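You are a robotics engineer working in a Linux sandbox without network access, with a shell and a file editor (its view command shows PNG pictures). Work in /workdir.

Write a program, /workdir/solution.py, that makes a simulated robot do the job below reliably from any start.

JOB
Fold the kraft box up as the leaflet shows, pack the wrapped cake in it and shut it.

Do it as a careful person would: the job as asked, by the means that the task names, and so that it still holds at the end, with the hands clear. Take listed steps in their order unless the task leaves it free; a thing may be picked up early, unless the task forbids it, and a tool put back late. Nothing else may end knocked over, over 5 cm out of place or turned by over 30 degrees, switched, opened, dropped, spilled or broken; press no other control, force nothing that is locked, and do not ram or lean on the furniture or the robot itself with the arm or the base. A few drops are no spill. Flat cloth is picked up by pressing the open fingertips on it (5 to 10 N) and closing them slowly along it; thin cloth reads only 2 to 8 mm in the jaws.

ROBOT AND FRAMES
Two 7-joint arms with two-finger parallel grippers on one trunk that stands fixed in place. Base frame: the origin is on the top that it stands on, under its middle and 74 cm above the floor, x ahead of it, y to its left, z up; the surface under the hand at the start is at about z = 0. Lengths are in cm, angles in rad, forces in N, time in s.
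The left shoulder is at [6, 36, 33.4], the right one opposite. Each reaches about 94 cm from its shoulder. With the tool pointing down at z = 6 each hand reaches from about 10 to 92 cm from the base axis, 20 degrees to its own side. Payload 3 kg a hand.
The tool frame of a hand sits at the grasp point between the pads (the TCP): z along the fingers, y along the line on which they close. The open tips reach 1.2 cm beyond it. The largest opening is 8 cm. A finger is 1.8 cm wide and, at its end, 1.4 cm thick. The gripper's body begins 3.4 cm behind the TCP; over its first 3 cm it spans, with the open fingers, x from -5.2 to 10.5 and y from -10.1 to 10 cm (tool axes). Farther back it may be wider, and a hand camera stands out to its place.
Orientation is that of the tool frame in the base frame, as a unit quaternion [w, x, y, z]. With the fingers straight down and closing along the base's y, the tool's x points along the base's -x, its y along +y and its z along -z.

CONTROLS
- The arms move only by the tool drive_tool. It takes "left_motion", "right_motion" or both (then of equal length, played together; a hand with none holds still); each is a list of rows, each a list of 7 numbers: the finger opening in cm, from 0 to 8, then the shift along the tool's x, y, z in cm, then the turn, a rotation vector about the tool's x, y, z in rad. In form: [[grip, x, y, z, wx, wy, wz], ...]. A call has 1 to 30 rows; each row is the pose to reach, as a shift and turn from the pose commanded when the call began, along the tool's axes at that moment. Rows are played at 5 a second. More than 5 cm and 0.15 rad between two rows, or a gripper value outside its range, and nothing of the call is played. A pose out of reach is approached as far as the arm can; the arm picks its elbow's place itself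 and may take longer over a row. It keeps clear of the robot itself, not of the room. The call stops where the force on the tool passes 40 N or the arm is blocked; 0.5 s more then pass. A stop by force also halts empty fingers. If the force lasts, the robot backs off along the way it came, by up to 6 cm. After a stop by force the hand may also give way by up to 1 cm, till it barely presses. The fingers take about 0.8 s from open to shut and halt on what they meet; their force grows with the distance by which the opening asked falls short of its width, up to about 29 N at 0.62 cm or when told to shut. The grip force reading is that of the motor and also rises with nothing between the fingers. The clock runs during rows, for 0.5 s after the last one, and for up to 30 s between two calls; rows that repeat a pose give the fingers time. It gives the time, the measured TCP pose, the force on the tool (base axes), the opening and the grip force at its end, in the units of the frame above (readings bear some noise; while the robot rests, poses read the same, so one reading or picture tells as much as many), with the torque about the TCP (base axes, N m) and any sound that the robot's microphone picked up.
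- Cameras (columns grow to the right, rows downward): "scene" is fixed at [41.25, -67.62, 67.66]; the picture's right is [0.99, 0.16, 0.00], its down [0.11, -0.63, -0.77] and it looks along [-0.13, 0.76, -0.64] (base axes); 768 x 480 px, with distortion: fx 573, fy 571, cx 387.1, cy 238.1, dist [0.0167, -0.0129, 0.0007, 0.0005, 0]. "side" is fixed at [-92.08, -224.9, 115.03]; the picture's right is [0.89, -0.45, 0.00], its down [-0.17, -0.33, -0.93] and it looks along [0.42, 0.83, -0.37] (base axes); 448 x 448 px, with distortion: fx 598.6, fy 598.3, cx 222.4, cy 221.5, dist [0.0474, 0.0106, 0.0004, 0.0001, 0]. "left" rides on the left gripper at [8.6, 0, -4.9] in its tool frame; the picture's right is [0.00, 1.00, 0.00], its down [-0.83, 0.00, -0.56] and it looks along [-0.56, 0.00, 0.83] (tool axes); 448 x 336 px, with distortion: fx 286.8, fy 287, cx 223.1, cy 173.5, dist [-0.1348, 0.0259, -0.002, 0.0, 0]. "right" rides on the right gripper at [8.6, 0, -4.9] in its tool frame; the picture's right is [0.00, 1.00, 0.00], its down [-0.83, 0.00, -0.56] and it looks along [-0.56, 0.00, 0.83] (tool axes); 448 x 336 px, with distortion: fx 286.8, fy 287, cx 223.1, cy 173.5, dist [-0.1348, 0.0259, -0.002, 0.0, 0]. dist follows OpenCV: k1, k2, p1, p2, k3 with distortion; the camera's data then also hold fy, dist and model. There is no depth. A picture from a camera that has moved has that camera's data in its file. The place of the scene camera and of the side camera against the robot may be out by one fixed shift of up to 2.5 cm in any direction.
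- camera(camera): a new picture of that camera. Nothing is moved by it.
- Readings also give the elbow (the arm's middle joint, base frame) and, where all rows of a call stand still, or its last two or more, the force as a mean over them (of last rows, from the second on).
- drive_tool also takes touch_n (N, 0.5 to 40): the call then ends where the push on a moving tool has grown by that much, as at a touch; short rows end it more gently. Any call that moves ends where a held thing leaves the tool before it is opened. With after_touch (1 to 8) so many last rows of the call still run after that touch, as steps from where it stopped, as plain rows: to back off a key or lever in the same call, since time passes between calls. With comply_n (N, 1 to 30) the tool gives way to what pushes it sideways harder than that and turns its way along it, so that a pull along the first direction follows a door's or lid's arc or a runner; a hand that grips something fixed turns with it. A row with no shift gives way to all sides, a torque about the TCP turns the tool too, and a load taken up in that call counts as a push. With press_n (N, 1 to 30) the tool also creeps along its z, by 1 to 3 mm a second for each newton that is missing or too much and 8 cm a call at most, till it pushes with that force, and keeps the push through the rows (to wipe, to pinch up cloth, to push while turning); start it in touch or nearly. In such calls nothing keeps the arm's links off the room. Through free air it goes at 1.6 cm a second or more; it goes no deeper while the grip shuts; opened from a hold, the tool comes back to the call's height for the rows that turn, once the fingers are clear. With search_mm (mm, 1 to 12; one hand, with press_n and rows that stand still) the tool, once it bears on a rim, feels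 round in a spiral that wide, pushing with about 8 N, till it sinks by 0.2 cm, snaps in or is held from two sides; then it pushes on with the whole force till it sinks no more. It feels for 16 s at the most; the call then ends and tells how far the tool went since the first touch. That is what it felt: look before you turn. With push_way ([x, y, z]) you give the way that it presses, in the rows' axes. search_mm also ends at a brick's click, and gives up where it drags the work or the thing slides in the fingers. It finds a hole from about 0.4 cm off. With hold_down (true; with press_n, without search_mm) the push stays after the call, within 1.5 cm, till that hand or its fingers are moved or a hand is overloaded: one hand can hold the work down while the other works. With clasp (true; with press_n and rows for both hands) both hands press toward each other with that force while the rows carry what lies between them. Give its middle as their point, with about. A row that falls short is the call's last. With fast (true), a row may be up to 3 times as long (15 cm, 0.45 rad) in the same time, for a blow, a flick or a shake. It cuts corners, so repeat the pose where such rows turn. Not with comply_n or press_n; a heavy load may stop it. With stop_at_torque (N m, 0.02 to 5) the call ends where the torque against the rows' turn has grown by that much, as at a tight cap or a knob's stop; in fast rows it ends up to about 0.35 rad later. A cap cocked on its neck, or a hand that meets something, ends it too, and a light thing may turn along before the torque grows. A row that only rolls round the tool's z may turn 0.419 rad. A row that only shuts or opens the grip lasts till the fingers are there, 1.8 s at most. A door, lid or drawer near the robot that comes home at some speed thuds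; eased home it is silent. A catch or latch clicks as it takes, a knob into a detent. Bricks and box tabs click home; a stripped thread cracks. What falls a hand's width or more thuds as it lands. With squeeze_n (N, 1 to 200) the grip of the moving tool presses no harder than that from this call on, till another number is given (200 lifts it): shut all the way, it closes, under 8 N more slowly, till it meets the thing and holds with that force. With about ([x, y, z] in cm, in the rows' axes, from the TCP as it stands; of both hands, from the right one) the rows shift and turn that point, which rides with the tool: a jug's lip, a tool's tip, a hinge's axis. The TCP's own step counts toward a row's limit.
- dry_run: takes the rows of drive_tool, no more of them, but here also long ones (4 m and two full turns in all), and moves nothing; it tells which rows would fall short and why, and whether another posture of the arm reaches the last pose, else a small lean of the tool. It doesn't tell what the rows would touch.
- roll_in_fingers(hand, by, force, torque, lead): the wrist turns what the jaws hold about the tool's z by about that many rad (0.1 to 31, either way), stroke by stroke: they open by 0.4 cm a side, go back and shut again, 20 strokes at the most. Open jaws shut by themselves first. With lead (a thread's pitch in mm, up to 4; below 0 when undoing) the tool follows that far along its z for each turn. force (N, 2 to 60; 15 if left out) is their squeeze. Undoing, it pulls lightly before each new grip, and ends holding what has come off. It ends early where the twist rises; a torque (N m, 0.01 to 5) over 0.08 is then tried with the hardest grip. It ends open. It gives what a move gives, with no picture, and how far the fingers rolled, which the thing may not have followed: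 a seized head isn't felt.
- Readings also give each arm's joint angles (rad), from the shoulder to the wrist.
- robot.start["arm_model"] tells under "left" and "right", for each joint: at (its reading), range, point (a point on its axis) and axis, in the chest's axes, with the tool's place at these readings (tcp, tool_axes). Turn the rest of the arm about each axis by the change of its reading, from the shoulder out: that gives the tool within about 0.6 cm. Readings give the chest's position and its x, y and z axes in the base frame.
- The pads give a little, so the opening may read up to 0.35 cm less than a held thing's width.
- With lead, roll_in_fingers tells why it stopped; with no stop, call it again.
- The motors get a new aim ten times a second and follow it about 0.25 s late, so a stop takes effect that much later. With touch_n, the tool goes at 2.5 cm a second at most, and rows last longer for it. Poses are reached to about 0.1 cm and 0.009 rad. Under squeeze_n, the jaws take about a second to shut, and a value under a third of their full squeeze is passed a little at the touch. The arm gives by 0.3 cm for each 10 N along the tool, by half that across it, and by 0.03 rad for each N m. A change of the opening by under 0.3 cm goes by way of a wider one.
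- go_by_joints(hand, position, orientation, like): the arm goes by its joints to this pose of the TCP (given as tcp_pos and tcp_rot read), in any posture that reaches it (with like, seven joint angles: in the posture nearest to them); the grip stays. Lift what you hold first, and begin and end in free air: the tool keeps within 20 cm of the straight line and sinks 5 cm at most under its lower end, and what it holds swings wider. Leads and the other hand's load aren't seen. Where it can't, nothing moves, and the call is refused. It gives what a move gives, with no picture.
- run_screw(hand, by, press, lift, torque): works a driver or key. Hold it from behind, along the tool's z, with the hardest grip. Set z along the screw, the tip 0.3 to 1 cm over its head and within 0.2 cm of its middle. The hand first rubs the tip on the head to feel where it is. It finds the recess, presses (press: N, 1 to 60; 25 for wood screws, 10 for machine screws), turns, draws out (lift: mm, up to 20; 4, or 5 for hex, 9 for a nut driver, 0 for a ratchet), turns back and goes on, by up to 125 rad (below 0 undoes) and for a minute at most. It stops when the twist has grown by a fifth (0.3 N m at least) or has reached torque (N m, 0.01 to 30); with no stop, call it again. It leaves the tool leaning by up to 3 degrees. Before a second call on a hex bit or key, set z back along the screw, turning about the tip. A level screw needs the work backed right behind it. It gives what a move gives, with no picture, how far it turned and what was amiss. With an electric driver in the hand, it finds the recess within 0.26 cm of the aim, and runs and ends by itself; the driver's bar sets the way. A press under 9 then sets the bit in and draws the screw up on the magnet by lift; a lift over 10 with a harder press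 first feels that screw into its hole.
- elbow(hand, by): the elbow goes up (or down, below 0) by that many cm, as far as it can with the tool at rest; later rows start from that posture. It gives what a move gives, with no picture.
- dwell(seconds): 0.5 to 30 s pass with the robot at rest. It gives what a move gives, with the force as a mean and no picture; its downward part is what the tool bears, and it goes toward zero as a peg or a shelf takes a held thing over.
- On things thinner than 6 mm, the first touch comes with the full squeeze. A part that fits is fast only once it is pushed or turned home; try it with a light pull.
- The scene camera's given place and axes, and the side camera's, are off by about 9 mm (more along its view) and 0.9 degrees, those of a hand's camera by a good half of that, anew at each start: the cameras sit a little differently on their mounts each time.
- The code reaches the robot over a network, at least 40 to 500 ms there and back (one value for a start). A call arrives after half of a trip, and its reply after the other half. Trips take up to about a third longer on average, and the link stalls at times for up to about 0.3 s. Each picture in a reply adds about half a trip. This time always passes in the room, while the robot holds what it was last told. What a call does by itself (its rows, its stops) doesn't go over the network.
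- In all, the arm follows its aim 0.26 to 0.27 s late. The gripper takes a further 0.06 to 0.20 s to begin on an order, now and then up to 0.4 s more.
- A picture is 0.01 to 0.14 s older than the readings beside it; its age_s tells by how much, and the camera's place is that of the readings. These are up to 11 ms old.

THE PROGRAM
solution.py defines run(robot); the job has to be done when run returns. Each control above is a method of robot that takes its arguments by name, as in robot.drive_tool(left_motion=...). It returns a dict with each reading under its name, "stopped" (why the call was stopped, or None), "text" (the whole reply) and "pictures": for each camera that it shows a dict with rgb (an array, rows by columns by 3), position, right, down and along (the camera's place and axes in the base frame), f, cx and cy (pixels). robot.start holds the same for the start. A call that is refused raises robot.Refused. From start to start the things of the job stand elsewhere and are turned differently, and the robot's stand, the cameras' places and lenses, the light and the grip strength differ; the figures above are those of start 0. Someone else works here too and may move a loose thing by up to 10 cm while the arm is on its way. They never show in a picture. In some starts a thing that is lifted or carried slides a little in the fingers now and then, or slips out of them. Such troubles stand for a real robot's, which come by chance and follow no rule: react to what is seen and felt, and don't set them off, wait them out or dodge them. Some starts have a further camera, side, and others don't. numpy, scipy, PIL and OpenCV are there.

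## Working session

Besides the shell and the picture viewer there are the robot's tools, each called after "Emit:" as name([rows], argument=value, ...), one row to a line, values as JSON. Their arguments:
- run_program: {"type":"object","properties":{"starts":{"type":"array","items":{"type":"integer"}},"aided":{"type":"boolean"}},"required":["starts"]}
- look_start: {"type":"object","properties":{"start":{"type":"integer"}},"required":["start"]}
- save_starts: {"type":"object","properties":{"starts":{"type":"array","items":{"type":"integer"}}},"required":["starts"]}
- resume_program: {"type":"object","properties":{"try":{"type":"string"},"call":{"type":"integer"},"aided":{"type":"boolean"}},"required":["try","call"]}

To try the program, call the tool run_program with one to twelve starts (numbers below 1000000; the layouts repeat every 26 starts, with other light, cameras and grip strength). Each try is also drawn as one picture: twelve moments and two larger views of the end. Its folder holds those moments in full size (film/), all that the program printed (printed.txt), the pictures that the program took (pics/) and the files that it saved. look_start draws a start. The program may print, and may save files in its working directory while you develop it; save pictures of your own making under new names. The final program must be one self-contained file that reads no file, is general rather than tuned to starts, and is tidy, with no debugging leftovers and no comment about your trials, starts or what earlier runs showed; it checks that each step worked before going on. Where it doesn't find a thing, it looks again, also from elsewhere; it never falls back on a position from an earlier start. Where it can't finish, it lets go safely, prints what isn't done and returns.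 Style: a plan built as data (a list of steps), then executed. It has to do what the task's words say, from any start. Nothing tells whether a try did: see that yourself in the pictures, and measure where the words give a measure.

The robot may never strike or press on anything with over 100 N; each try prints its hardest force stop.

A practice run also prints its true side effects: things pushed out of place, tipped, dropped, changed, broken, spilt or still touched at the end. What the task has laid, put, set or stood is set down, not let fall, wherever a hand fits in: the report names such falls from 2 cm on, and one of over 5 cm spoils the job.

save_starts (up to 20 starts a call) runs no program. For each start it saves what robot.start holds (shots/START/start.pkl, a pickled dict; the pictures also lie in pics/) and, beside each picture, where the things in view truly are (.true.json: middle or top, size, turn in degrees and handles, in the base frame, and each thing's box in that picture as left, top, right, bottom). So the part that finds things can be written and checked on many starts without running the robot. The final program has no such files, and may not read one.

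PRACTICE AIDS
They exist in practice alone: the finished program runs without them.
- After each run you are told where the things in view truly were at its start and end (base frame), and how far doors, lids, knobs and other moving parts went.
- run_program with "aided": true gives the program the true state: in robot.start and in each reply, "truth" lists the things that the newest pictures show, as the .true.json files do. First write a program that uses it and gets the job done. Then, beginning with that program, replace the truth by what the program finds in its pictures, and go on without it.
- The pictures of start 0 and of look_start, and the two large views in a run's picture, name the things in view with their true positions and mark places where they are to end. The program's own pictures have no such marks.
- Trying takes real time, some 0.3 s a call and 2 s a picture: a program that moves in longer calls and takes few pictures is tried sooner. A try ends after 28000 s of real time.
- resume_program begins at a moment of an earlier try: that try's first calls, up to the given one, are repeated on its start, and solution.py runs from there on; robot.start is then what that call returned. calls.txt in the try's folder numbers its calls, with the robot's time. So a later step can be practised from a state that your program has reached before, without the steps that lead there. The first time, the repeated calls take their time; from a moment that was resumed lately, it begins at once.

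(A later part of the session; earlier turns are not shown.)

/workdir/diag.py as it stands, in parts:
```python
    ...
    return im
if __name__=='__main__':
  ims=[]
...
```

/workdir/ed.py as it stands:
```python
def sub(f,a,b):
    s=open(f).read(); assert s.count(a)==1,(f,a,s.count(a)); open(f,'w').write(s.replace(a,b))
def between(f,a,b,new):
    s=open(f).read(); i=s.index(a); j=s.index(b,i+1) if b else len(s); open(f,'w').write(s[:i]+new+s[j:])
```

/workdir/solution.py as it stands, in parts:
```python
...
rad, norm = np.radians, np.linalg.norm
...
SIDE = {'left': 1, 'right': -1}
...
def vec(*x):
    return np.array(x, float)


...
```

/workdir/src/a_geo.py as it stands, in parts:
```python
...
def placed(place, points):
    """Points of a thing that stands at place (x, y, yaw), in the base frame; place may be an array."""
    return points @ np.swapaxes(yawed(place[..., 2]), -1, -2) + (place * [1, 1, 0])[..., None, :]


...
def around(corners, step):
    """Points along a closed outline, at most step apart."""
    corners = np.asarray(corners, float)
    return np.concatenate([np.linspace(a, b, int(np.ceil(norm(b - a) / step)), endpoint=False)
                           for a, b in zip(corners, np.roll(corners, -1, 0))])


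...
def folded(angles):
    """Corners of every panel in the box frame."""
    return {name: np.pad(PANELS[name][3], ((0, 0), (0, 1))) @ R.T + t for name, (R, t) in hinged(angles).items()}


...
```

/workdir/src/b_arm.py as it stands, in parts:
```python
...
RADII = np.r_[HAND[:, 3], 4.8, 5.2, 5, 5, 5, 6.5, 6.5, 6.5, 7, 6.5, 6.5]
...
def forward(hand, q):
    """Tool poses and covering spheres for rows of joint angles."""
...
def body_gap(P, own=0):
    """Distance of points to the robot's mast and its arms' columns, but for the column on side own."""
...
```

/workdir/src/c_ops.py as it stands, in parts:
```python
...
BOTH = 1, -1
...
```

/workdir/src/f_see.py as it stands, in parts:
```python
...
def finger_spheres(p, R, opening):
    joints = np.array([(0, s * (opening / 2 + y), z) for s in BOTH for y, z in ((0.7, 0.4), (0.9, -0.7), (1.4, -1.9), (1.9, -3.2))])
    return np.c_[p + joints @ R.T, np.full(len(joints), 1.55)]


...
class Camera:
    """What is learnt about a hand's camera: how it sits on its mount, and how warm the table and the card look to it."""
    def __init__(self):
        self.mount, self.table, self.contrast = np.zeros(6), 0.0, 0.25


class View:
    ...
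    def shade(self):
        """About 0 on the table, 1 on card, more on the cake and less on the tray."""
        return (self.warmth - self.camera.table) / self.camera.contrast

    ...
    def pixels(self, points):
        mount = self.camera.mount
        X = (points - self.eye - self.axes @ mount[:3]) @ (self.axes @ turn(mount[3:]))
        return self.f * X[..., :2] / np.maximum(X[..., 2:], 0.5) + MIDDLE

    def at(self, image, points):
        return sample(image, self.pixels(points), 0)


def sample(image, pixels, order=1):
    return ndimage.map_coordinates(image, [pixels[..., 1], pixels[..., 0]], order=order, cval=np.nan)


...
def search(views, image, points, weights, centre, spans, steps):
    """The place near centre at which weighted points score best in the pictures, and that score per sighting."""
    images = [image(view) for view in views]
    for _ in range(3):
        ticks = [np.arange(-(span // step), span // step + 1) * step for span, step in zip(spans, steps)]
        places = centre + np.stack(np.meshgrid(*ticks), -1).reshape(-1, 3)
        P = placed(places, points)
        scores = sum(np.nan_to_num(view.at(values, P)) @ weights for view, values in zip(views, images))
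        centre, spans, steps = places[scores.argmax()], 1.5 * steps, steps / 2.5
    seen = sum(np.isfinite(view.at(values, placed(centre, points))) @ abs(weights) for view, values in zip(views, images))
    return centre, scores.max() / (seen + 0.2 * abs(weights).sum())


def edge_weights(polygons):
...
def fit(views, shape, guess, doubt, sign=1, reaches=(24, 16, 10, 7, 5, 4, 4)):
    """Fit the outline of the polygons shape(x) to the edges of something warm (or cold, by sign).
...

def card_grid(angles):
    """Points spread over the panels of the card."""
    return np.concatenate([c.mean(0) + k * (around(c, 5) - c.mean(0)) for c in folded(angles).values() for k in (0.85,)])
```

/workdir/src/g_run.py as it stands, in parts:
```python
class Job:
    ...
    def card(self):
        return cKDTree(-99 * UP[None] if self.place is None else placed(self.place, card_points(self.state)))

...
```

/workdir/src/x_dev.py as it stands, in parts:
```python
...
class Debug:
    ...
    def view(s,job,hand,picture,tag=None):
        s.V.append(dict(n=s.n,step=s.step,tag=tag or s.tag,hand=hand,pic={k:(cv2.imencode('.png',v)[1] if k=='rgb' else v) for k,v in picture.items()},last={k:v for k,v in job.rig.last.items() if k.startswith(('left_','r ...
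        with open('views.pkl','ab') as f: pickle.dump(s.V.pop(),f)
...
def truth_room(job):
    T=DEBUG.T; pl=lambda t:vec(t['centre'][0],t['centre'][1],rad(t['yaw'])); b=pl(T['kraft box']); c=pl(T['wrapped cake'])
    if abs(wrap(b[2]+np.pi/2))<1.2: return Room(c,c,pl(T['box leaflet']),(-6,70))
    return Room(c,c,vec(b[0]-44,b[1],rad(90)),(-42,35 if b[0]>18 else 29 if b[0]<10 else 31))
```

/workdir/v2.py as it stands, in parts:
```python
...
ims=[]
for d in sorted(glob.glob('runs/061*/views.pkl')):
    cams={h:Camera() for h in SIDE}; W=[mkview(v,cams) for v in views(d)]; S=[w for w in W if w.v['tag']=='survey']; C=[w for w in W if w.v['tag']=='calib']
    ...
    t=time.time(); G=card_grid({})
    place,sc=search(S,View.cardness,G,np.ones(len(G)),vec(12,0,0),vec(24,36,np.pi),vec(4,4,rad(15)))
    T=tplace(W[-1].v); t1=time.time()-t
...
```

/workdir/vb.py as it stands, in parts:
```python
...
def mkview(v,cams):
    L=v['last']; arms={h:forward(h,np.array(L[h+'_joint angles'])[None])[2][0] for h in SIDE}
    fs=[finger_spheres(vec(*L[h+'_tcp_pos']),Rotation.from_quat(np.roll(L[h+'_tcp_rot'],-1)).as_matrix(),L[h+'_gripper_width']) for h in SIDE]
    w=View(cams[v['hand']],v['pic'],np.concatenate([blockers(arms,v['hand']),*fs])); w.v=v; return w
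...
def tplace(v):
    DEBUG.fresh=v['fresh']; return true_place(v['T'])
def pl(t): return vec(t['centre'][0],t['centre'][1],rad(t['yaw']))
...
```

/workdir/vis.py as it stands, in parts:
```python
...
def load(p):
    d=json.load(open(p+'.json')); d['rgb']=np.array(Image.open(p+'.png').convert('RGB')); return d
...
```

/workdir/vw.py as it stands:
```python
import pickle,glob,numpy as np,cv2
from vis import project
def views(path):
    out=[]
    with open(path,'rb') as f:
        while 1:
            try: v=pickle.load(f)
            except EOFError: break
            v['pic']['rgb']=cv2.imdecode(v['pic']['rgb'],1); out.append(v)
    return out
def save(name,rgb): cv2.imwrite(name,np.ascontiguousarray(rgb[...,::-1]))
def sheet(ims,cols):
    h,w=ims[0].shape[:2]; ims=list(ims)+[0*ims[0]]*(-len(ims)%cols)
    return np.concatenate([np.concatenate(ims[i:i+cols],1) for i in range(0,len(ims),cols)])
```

View /tmp/a.png

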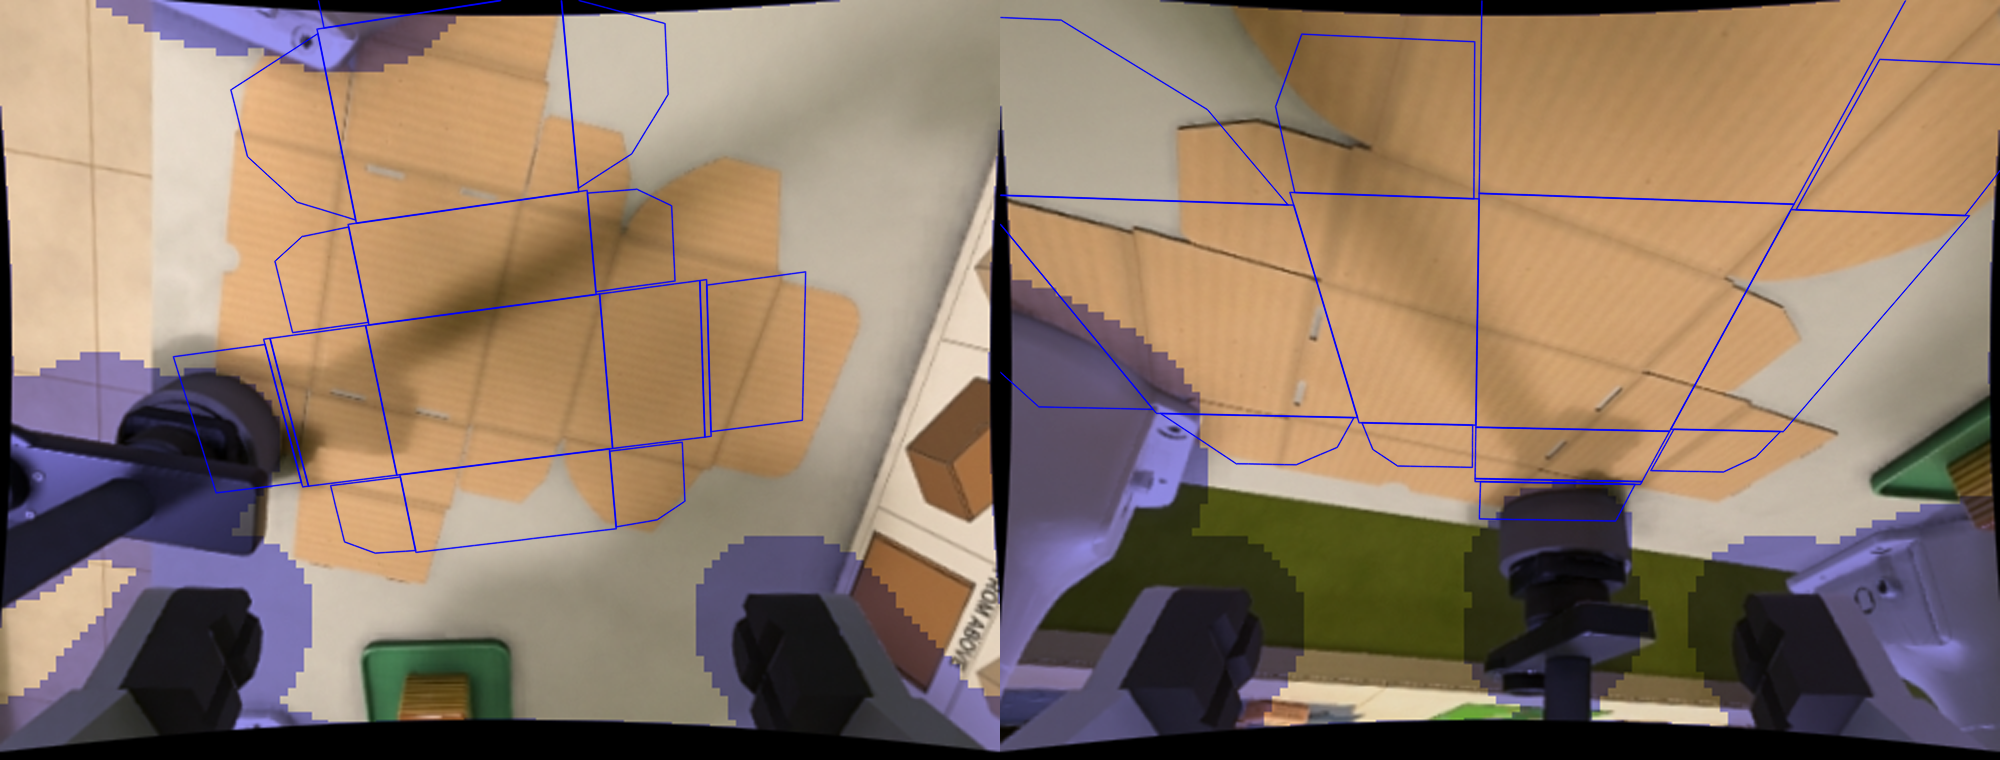

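```bash
cd /workdir && python3 - <<'E'
from ed import *
f='src/f_see.py'
between(f,'    for _ in range(3):\n        ticks','    seen = sum(np.isf','''    ticks = [np.arange(-(span // step), span // step + 1) * step for span, step in zip(spans, steps)]
    places = centre + np.stack(np.meshgrid(*ticks), -1).reshape(-1, 3)
    for level in range(1, 6):
        P = placed(places, points)
        scores = sum(np.nan_to_num(view.at(values, P)) @ weights for view, values in zip(views, images))
        best = places[np.argsort(-scores)[:240 // level ** 2]]
        places = (best[:, None] + np.array(list(product((-1, 0, 1), repeat=3))) * steps / 2 ** level).reshape(-1, 3)
    centre = best[0]
''')
sub(f,'np.zeros(6), 0.0, 0.25','np.zeros(6), 0.0, 0.19')
sub(f,'np.full(len(joints), 1.55)','np.full(len(joints), 1.35)')
between(f,'def card_grid',None,'''def card_grid(angles):
    """Points spread evenly over the panels of the card."""
    points = np.concatenate([c.mean(0) + k * (around(c, 2) - c.mean(0)) for c in folded(angles).values() for k in (0.85, 0.4)])
    return points[np.unique(np.round(points / 3.5), axis=0, return_index=True)[1]]
''')
sub('v2.py','vec(4,4,rad(15))','vec(3,3,rad(12))')
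E
OMP_NUM_THREADS=1 python3 v2.py
```

```text
26 123 coarse [ 0.29  0.31 -0.75] 0.86 fit [-0.05 -0.12  0.3 ] q 0.94 sd [0.02 0.03 0.09] col [0.06 0.19 0.03 0.18] t 1.3 0.2
      [ 0.08 -0.19  0.54  0.11 -0.23 -0.46] [ 0.08 -0.23 -0.46  0.41 -0.01  0.2 ] [0.07 0.07 0.05 0.09 0.08 0.08]
27 123 coarse [ 0.64 -0.41  0.  ] 0.90 fit [-0.09  0.01 -0.19] q 0.94 sd [0.02 0.03 0.09] col [0.05 0.2  0.06 0.2 ] t 1.3 0.2
      [-0.01  0.02  0.31  0.36 -0.18 -0.2 ] [ 0.41  0.11  0.53  0.02  0.38 -0.18] [0.07 0.07 0.05 0.08 0.07 0.08]
28 123 coarse [ 0.51 -0.76 -0.25] 0.81 fit [ 0.   -0.03 -0.5 ] q 0.92 sd [0.02 0.03 0.09] col [0.06 0.18 0.05 0.19] t 1.2 0.2
      [-0.01 -0.15 -0.76 -0.   -0.64  0.66] [ 0.09  0.33 -0.16  0.11  0.16  0.29] [0.09 0.08 0.05 0.1  0.09 0.08]
30 123 coarse [ 0.09  0.41 -0.66] 0.86 fit [0.05 0.1  0.26] q 0.92 sd [0.03 0.03 0.1 ] col [0.06 0.19 0.03 0.19] t 1.3 0.2
      [ 0.03 -0.12  0.53 -0.5  -0.1  -0.12] [ 0.12  0.12 -0.3   0.28  0.2  -0.36] [0.09 0.09 0.05 0.1  0.1  0.08]
31 123 coarse [-0.36  0.06 -1.5 ] 0.77 fit [-0.07  0.06 -0.12] q 0.91 sd [0.02 0.03 0.09] col [0.04 0.19 0.05 0.18] t 1.2 0.2
      [-0.03 -0.05  0.96 -0.11  0.22  0.11] [-0.2   0.33 -0.84  0.25  0.41  0.15] [0.08 0.09 0.05 0.1  0.1  0.1 ]
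32 123 coarse [ 0.06  0.29 -0.75] 0.84 fit [0.06 0.   0.23] q 0.92 sd [0.03 0.03 0.1 ] col [0.05 0.19 0.04 0.18] t 1.3 0.2
      [-0.09 -0.36  0.76 -0.43 -0.14 -0.3 ] [ 0.06 -0.37 -0.13 -0.06  0.4   0.06] [0.1  0.08 0.05 0.11 0.11 0.09]
36 123 coarse [-0.53 -0.39 -0.42] 0.85 fit [-0.03 -0.01  0.  ] q 0.92 sd [0.03 0.03 0.09] col [0.03 0.18 0.02 0.19] t 1.3 0.2
      [-0.46 -0.21  0.52  0.04 -0.09  0.13] [-0.21 -0.34  0.25  0.39 -0.03 -0.17] [0.1  0.09 0.05 0.1  0.1  0.09]
42 123 coarse [ 0.7   0.22 -0.5 ] 0.78 fit [ 0.02 -0.15  0.43] q 0.94 sd [0.02 0.03 0.09] col [0.07 0.19 0.08 0.19] t 1.2 0.2
      [ 0.11 -0.12 -1.17 -0.05 -0.48 -0.35] [ 0.23  0.13  0.75 -0.27  0.46  0.03] [0.09 0.07 0.05 0.09 0.09 0.08]
45 123 coarse [-0.79  0.02 -1.17] 0.86 fit [-0.1  -0.11 -0.28] q 0.93 sd [0.08 0.06 0.13] col [0.06 0.19 0.04 0.19] t 1.3 0.1
      [ 0.19 -0.27  0.22 -0.02  0.16 -0.35] [ 0.26 -0.   -0.02  0.03  0.23 -0.22] [0.17 0.15 0.08 0.14 0.13 0.1 ]
47 123 coarse [ 0.09  1.02 -1.25] 0.79 fit [0.08 0.12 0.47] q 0.95 sd [0.02 0.03 0.09] col [0.06 0.18 0.03 0.19] t 1.2 0.2
      [ 0.19  0.03 -0.68 -0.17 -0.02 -0.5 ] [-0.61  0.53  0.32  0.61 -0.14 -0.21] [0.08 0.07 0.05 0.08 0.09 0.08]
```

View /tmp/a.png

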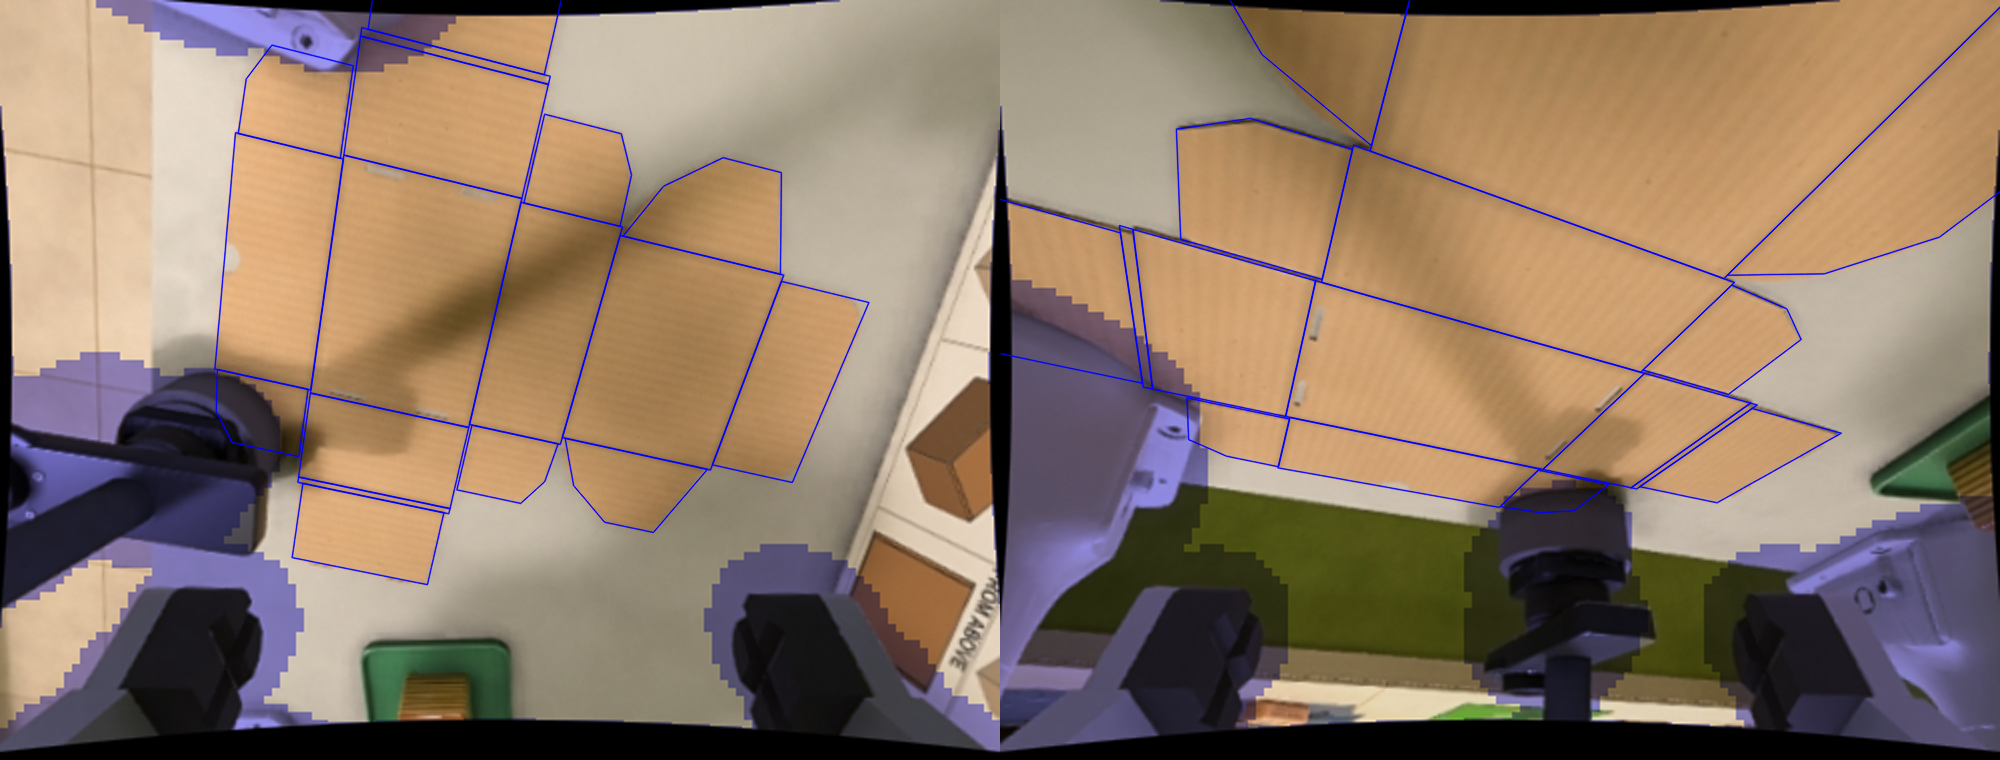

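```bash
cd /workdir && cat > v3.py <<'E'
from vb import *
def setup(d):
    cams={h:Camera() for h in SIDE}; W=[mkview(v,cams) for v in views(d)]; S=[w for w in W if w.v['tag']=='survey']; C=[w for w in W if w.v['tag']=='calib']
    strip=np.array([(x,y,0) for x in range(0,25,2) for y in range(-64,65,2)])
    for h in SIDE: cams[h].table=np.nanpercentile([w.at(w.warmth,strip) for w in S if w.camera is cams[h]],35)
    flat=list(folded({}).values())
    def shape(x):
        cams['left'].mount,cams['right'].mount=x[3:9],x[9:15]
        return [placed(x[:3],c) for c in flat]
    m=np.r_[.4,.4,.4,.007,.007,.007]
    x,sd,q=fit(C+S,shape,np.r_[tplace(W[-1].v),np.zeros(12)],np.r_[2,2,.1,m,m])
    return W,S,C,x[:3]
if __name__=='__main__':
    A=[];B=[]
    U,Vv=np.meshgrid(np.arange(4,25,.04),np.arange(33,4,-.04))
    a,b=np.meshgrid(np.arange(-25,25,.07),np.arange(1.15,-.15,-.002))
    for d in sorted(glob.glob('runs/061*/views.pkl')):
        W,S,C,place=setup(d)
        for w in C:
            if w.axes[2,2]<-.8:
                for s in BOTH: A.append(sample(np.clip(w.shade(),0,1),w.pixels(placed(place,np.stack([s*U,Vv,0*U+.1],-1).reshape(-1,3)))).reshape(U.shape))
        if 'box leaflet' in W[-1].v['T']:
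            L=pl(W[-1].v['T']['box leaflet']); print(W[-1].v['T']['box leaflet'])
            P=placed(L,np.stack([a,-9.65+b*13.9,b*26.5],-1).reshape(-1,3))
            for w in S[:1]+S[4:5]: B.append(sample(w.shade(),w.pixels(P)).reshape(a.shape))
    im=np.uint8(np.nanmedian(A,0)*255)[...,None].repeat(3,2)
    for u in range(4,25): cv2.line(im,(int((u-4)/.04),0),(int((u-4)/.04),725),(0,120,255) if u%5 else (255,0,0))
    for v in range(5,34): cv2.line(im,(0,int((33-v)/.04)),(525,int((33-v)/.04)),(0,120,255) if v%5 else (255,0,0))
    g=np.uint8(np.clip(np.nan_to_num(np.nanmedian(B,0))*.55+.3,0,1)*255)[...,None].repeat(3,2)
    for u in range(-20,21,5): cv2.line(g,(int((u+25)/.07),0),(int((u+25)/.07),650),(0,120,255))
    for v in range(11): cv2.line(g,(0,int((1.15-v/10)/.002)),(715,int((1.15-v/10)/.002)),(0,120,255))
    save('/tmp/a.png',np.concatenate([im,np.pad(g,((0,len(im)-len(g)),(0,0),(0,0)))],1))
E
OMP_NUM_THREADS=1 python3 v3.py
```

```text
{'name': 'box leaflet', 'centre': [60.4, 10.8, 13.3], 'size': [42.0, 19.3, 26.5], 'yaw': -88.0, 'tilt': 0, 'foot_top_z': [0.0, 26.5]}
{'name': 'box leaflet', 'centre': [57.8, -8.9, 13.3], 'size': [42.0, 19.3, 26.5], 'yaw': -77.0, 'tilt': 0, 'foot_top_z': [0.0, 26.5]}
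{'name': 'box leaflet', 'centre': [56.9, 21.3, 13.3], 'size': [42.0, 19.3, 26.5], 'yaw': -80.0, 'tilt': 0, 'foot_top_z': [0.0, 26.5]}
{'name': 'box leaflet', 'centre': [58.8, 9.3, 13.3], 'size': [42.0, 19.3, 26.5], 'yaw': -90.0, 'tilt': 0, 'foot_top_z': [0.0, 26.5]}
```

View /tmp/a.png

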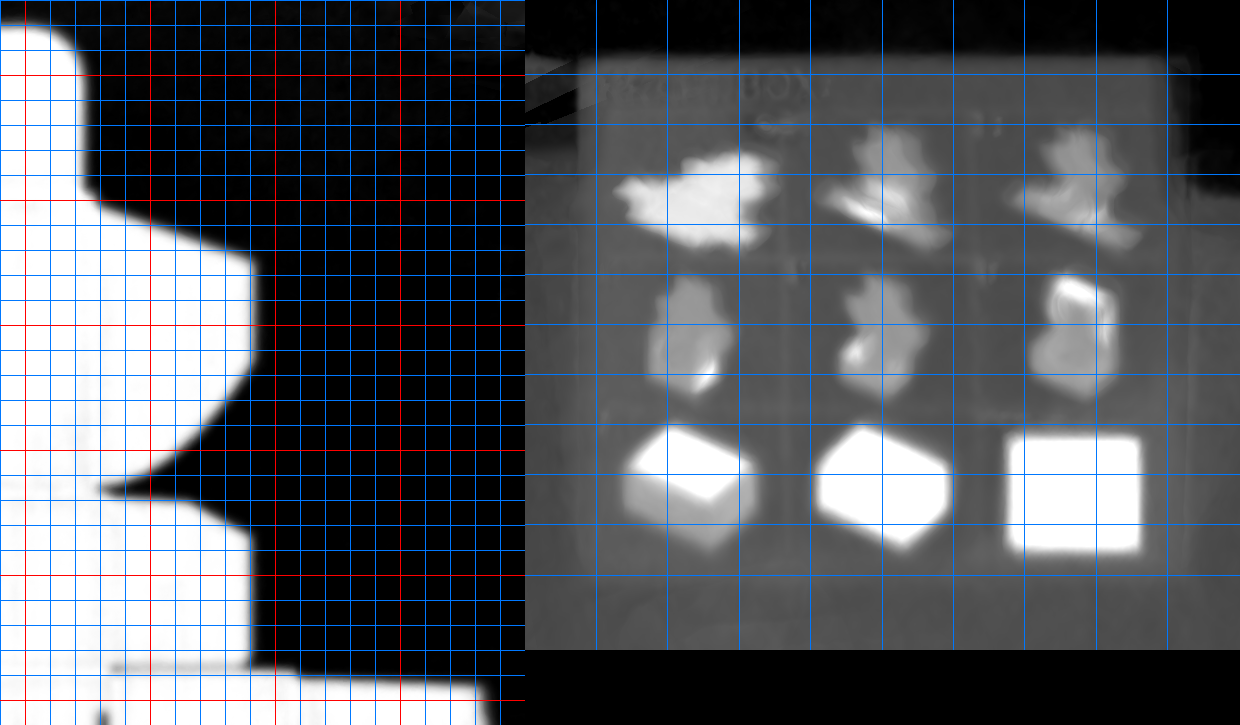

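```bash
cd /workdir && grep -v '^   travel.*stops 0 score [2-9]' runs/061_start45/log.txt | cut -c1-250; grep -h refused runs/061_start3[126]/log.txt | cut -c1-200; grep -c . chain_all.txt; grep -i 'fail\|no place\|^takes' chain_all.txt | tr '\n' ';'; python3 - <<'E'
from vb import *
M=pickle.load(open('runs/061_start45/motions.pkl','rb')); n,Q,m,o=M[-1]
for q in Q:
  for h in SIDE:
    p,R,S=forward(h,np.array(q[h])[None]); g=body_gap(S[0],SIDE[h])-RADII; i=g[:-2].argmin(); print(h,np.array(q[h]),p[0],'gap %.1f'%g[i],i,S[0,i])
T=views('runs/061_start26/views.pkl')[-1]['T']
for k,t in T.items():
    if 'kraft' in k: print(k[10:],t['centre'],t.get('size'),t.get('pivot'))
E
```

```text
   travel left stops 0 score -0.1
   travel left stops 0 score 15.2
   travel right stops 0 score 15.3
   travel left stops 0 score 0.3
   travel left stops 1 score 0.0
   jump refused it found no way there; nothing moved
   !! left hand out of reach, approached as far as the arm can: row 4 (row 4: the arm would meet the robot's body; short by 2.1 cm and 0.0 rad)
FAILED a hand was stopped on its way
   jump refused it found no way there; nothing moved
   jump refused it found no way there; nothing moved
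   jump refused it found no way there; nothing moved
   jump refused it found no way there; nothing moved
390
takes 10 cpu 46;takes 9 cpu 52;takes 10 cpu 31;takes 10 cpu 44;takes 10 cpu 33;takes 9 cpu 50;takes 9 cpu 47;takes 11 cpu 32;takes 7 cpu 50;takes 9 cpu 48;takes 13 cpu 35;takes 9 cpu 30;takes 10 cpu 42;takes 9 cpu 62;takes 9 cpu 36;takes 10 cpu 51;takes 11 cpu 50;takes 9 cpu 31;takes 9 cpu 42;takes 8 cpu 32;takes 10 cpu 49;takes 8 cpu 43;takes 9 cpu 42;takes 9 cpu 33;takes 14 cpu 34;takes 9 cpu 44;left [ 1.58 -0.81  0.02  2.81 -0.17  0.59 -2.82] [ 5.4  -3.59 39.72] gap 5.3 10 [-2.47 -1.62 44.97]
right [-0.43 -0.89 -0.    2.75 -0.    1.28 -0.43] [ 31.99 -47.99  35.93] gap 18.9 28 [-11.62 -27.97  59.7 ]
left [ 1.51 -0.58  0.07  2.88 -0.25  0.3  -2.75] [ 5.87 -6.   31.93] gap 3.5 10 [-2.07 -4.1  37.07]
right [-0.43 -0.89 -0.    2.75 -0.    1.28 -0.43] [ 32.03 -48.01  36.03] gap 18.9 28 [-11.62 -27.97  59.7 ]
 [13.4, 13.0, 0.1] [17.1, 12.2, 0.2] NoneTraceback (most recent call last):
  File "<stdin>", line 8, in <module>
KeyError: 'centre'
```

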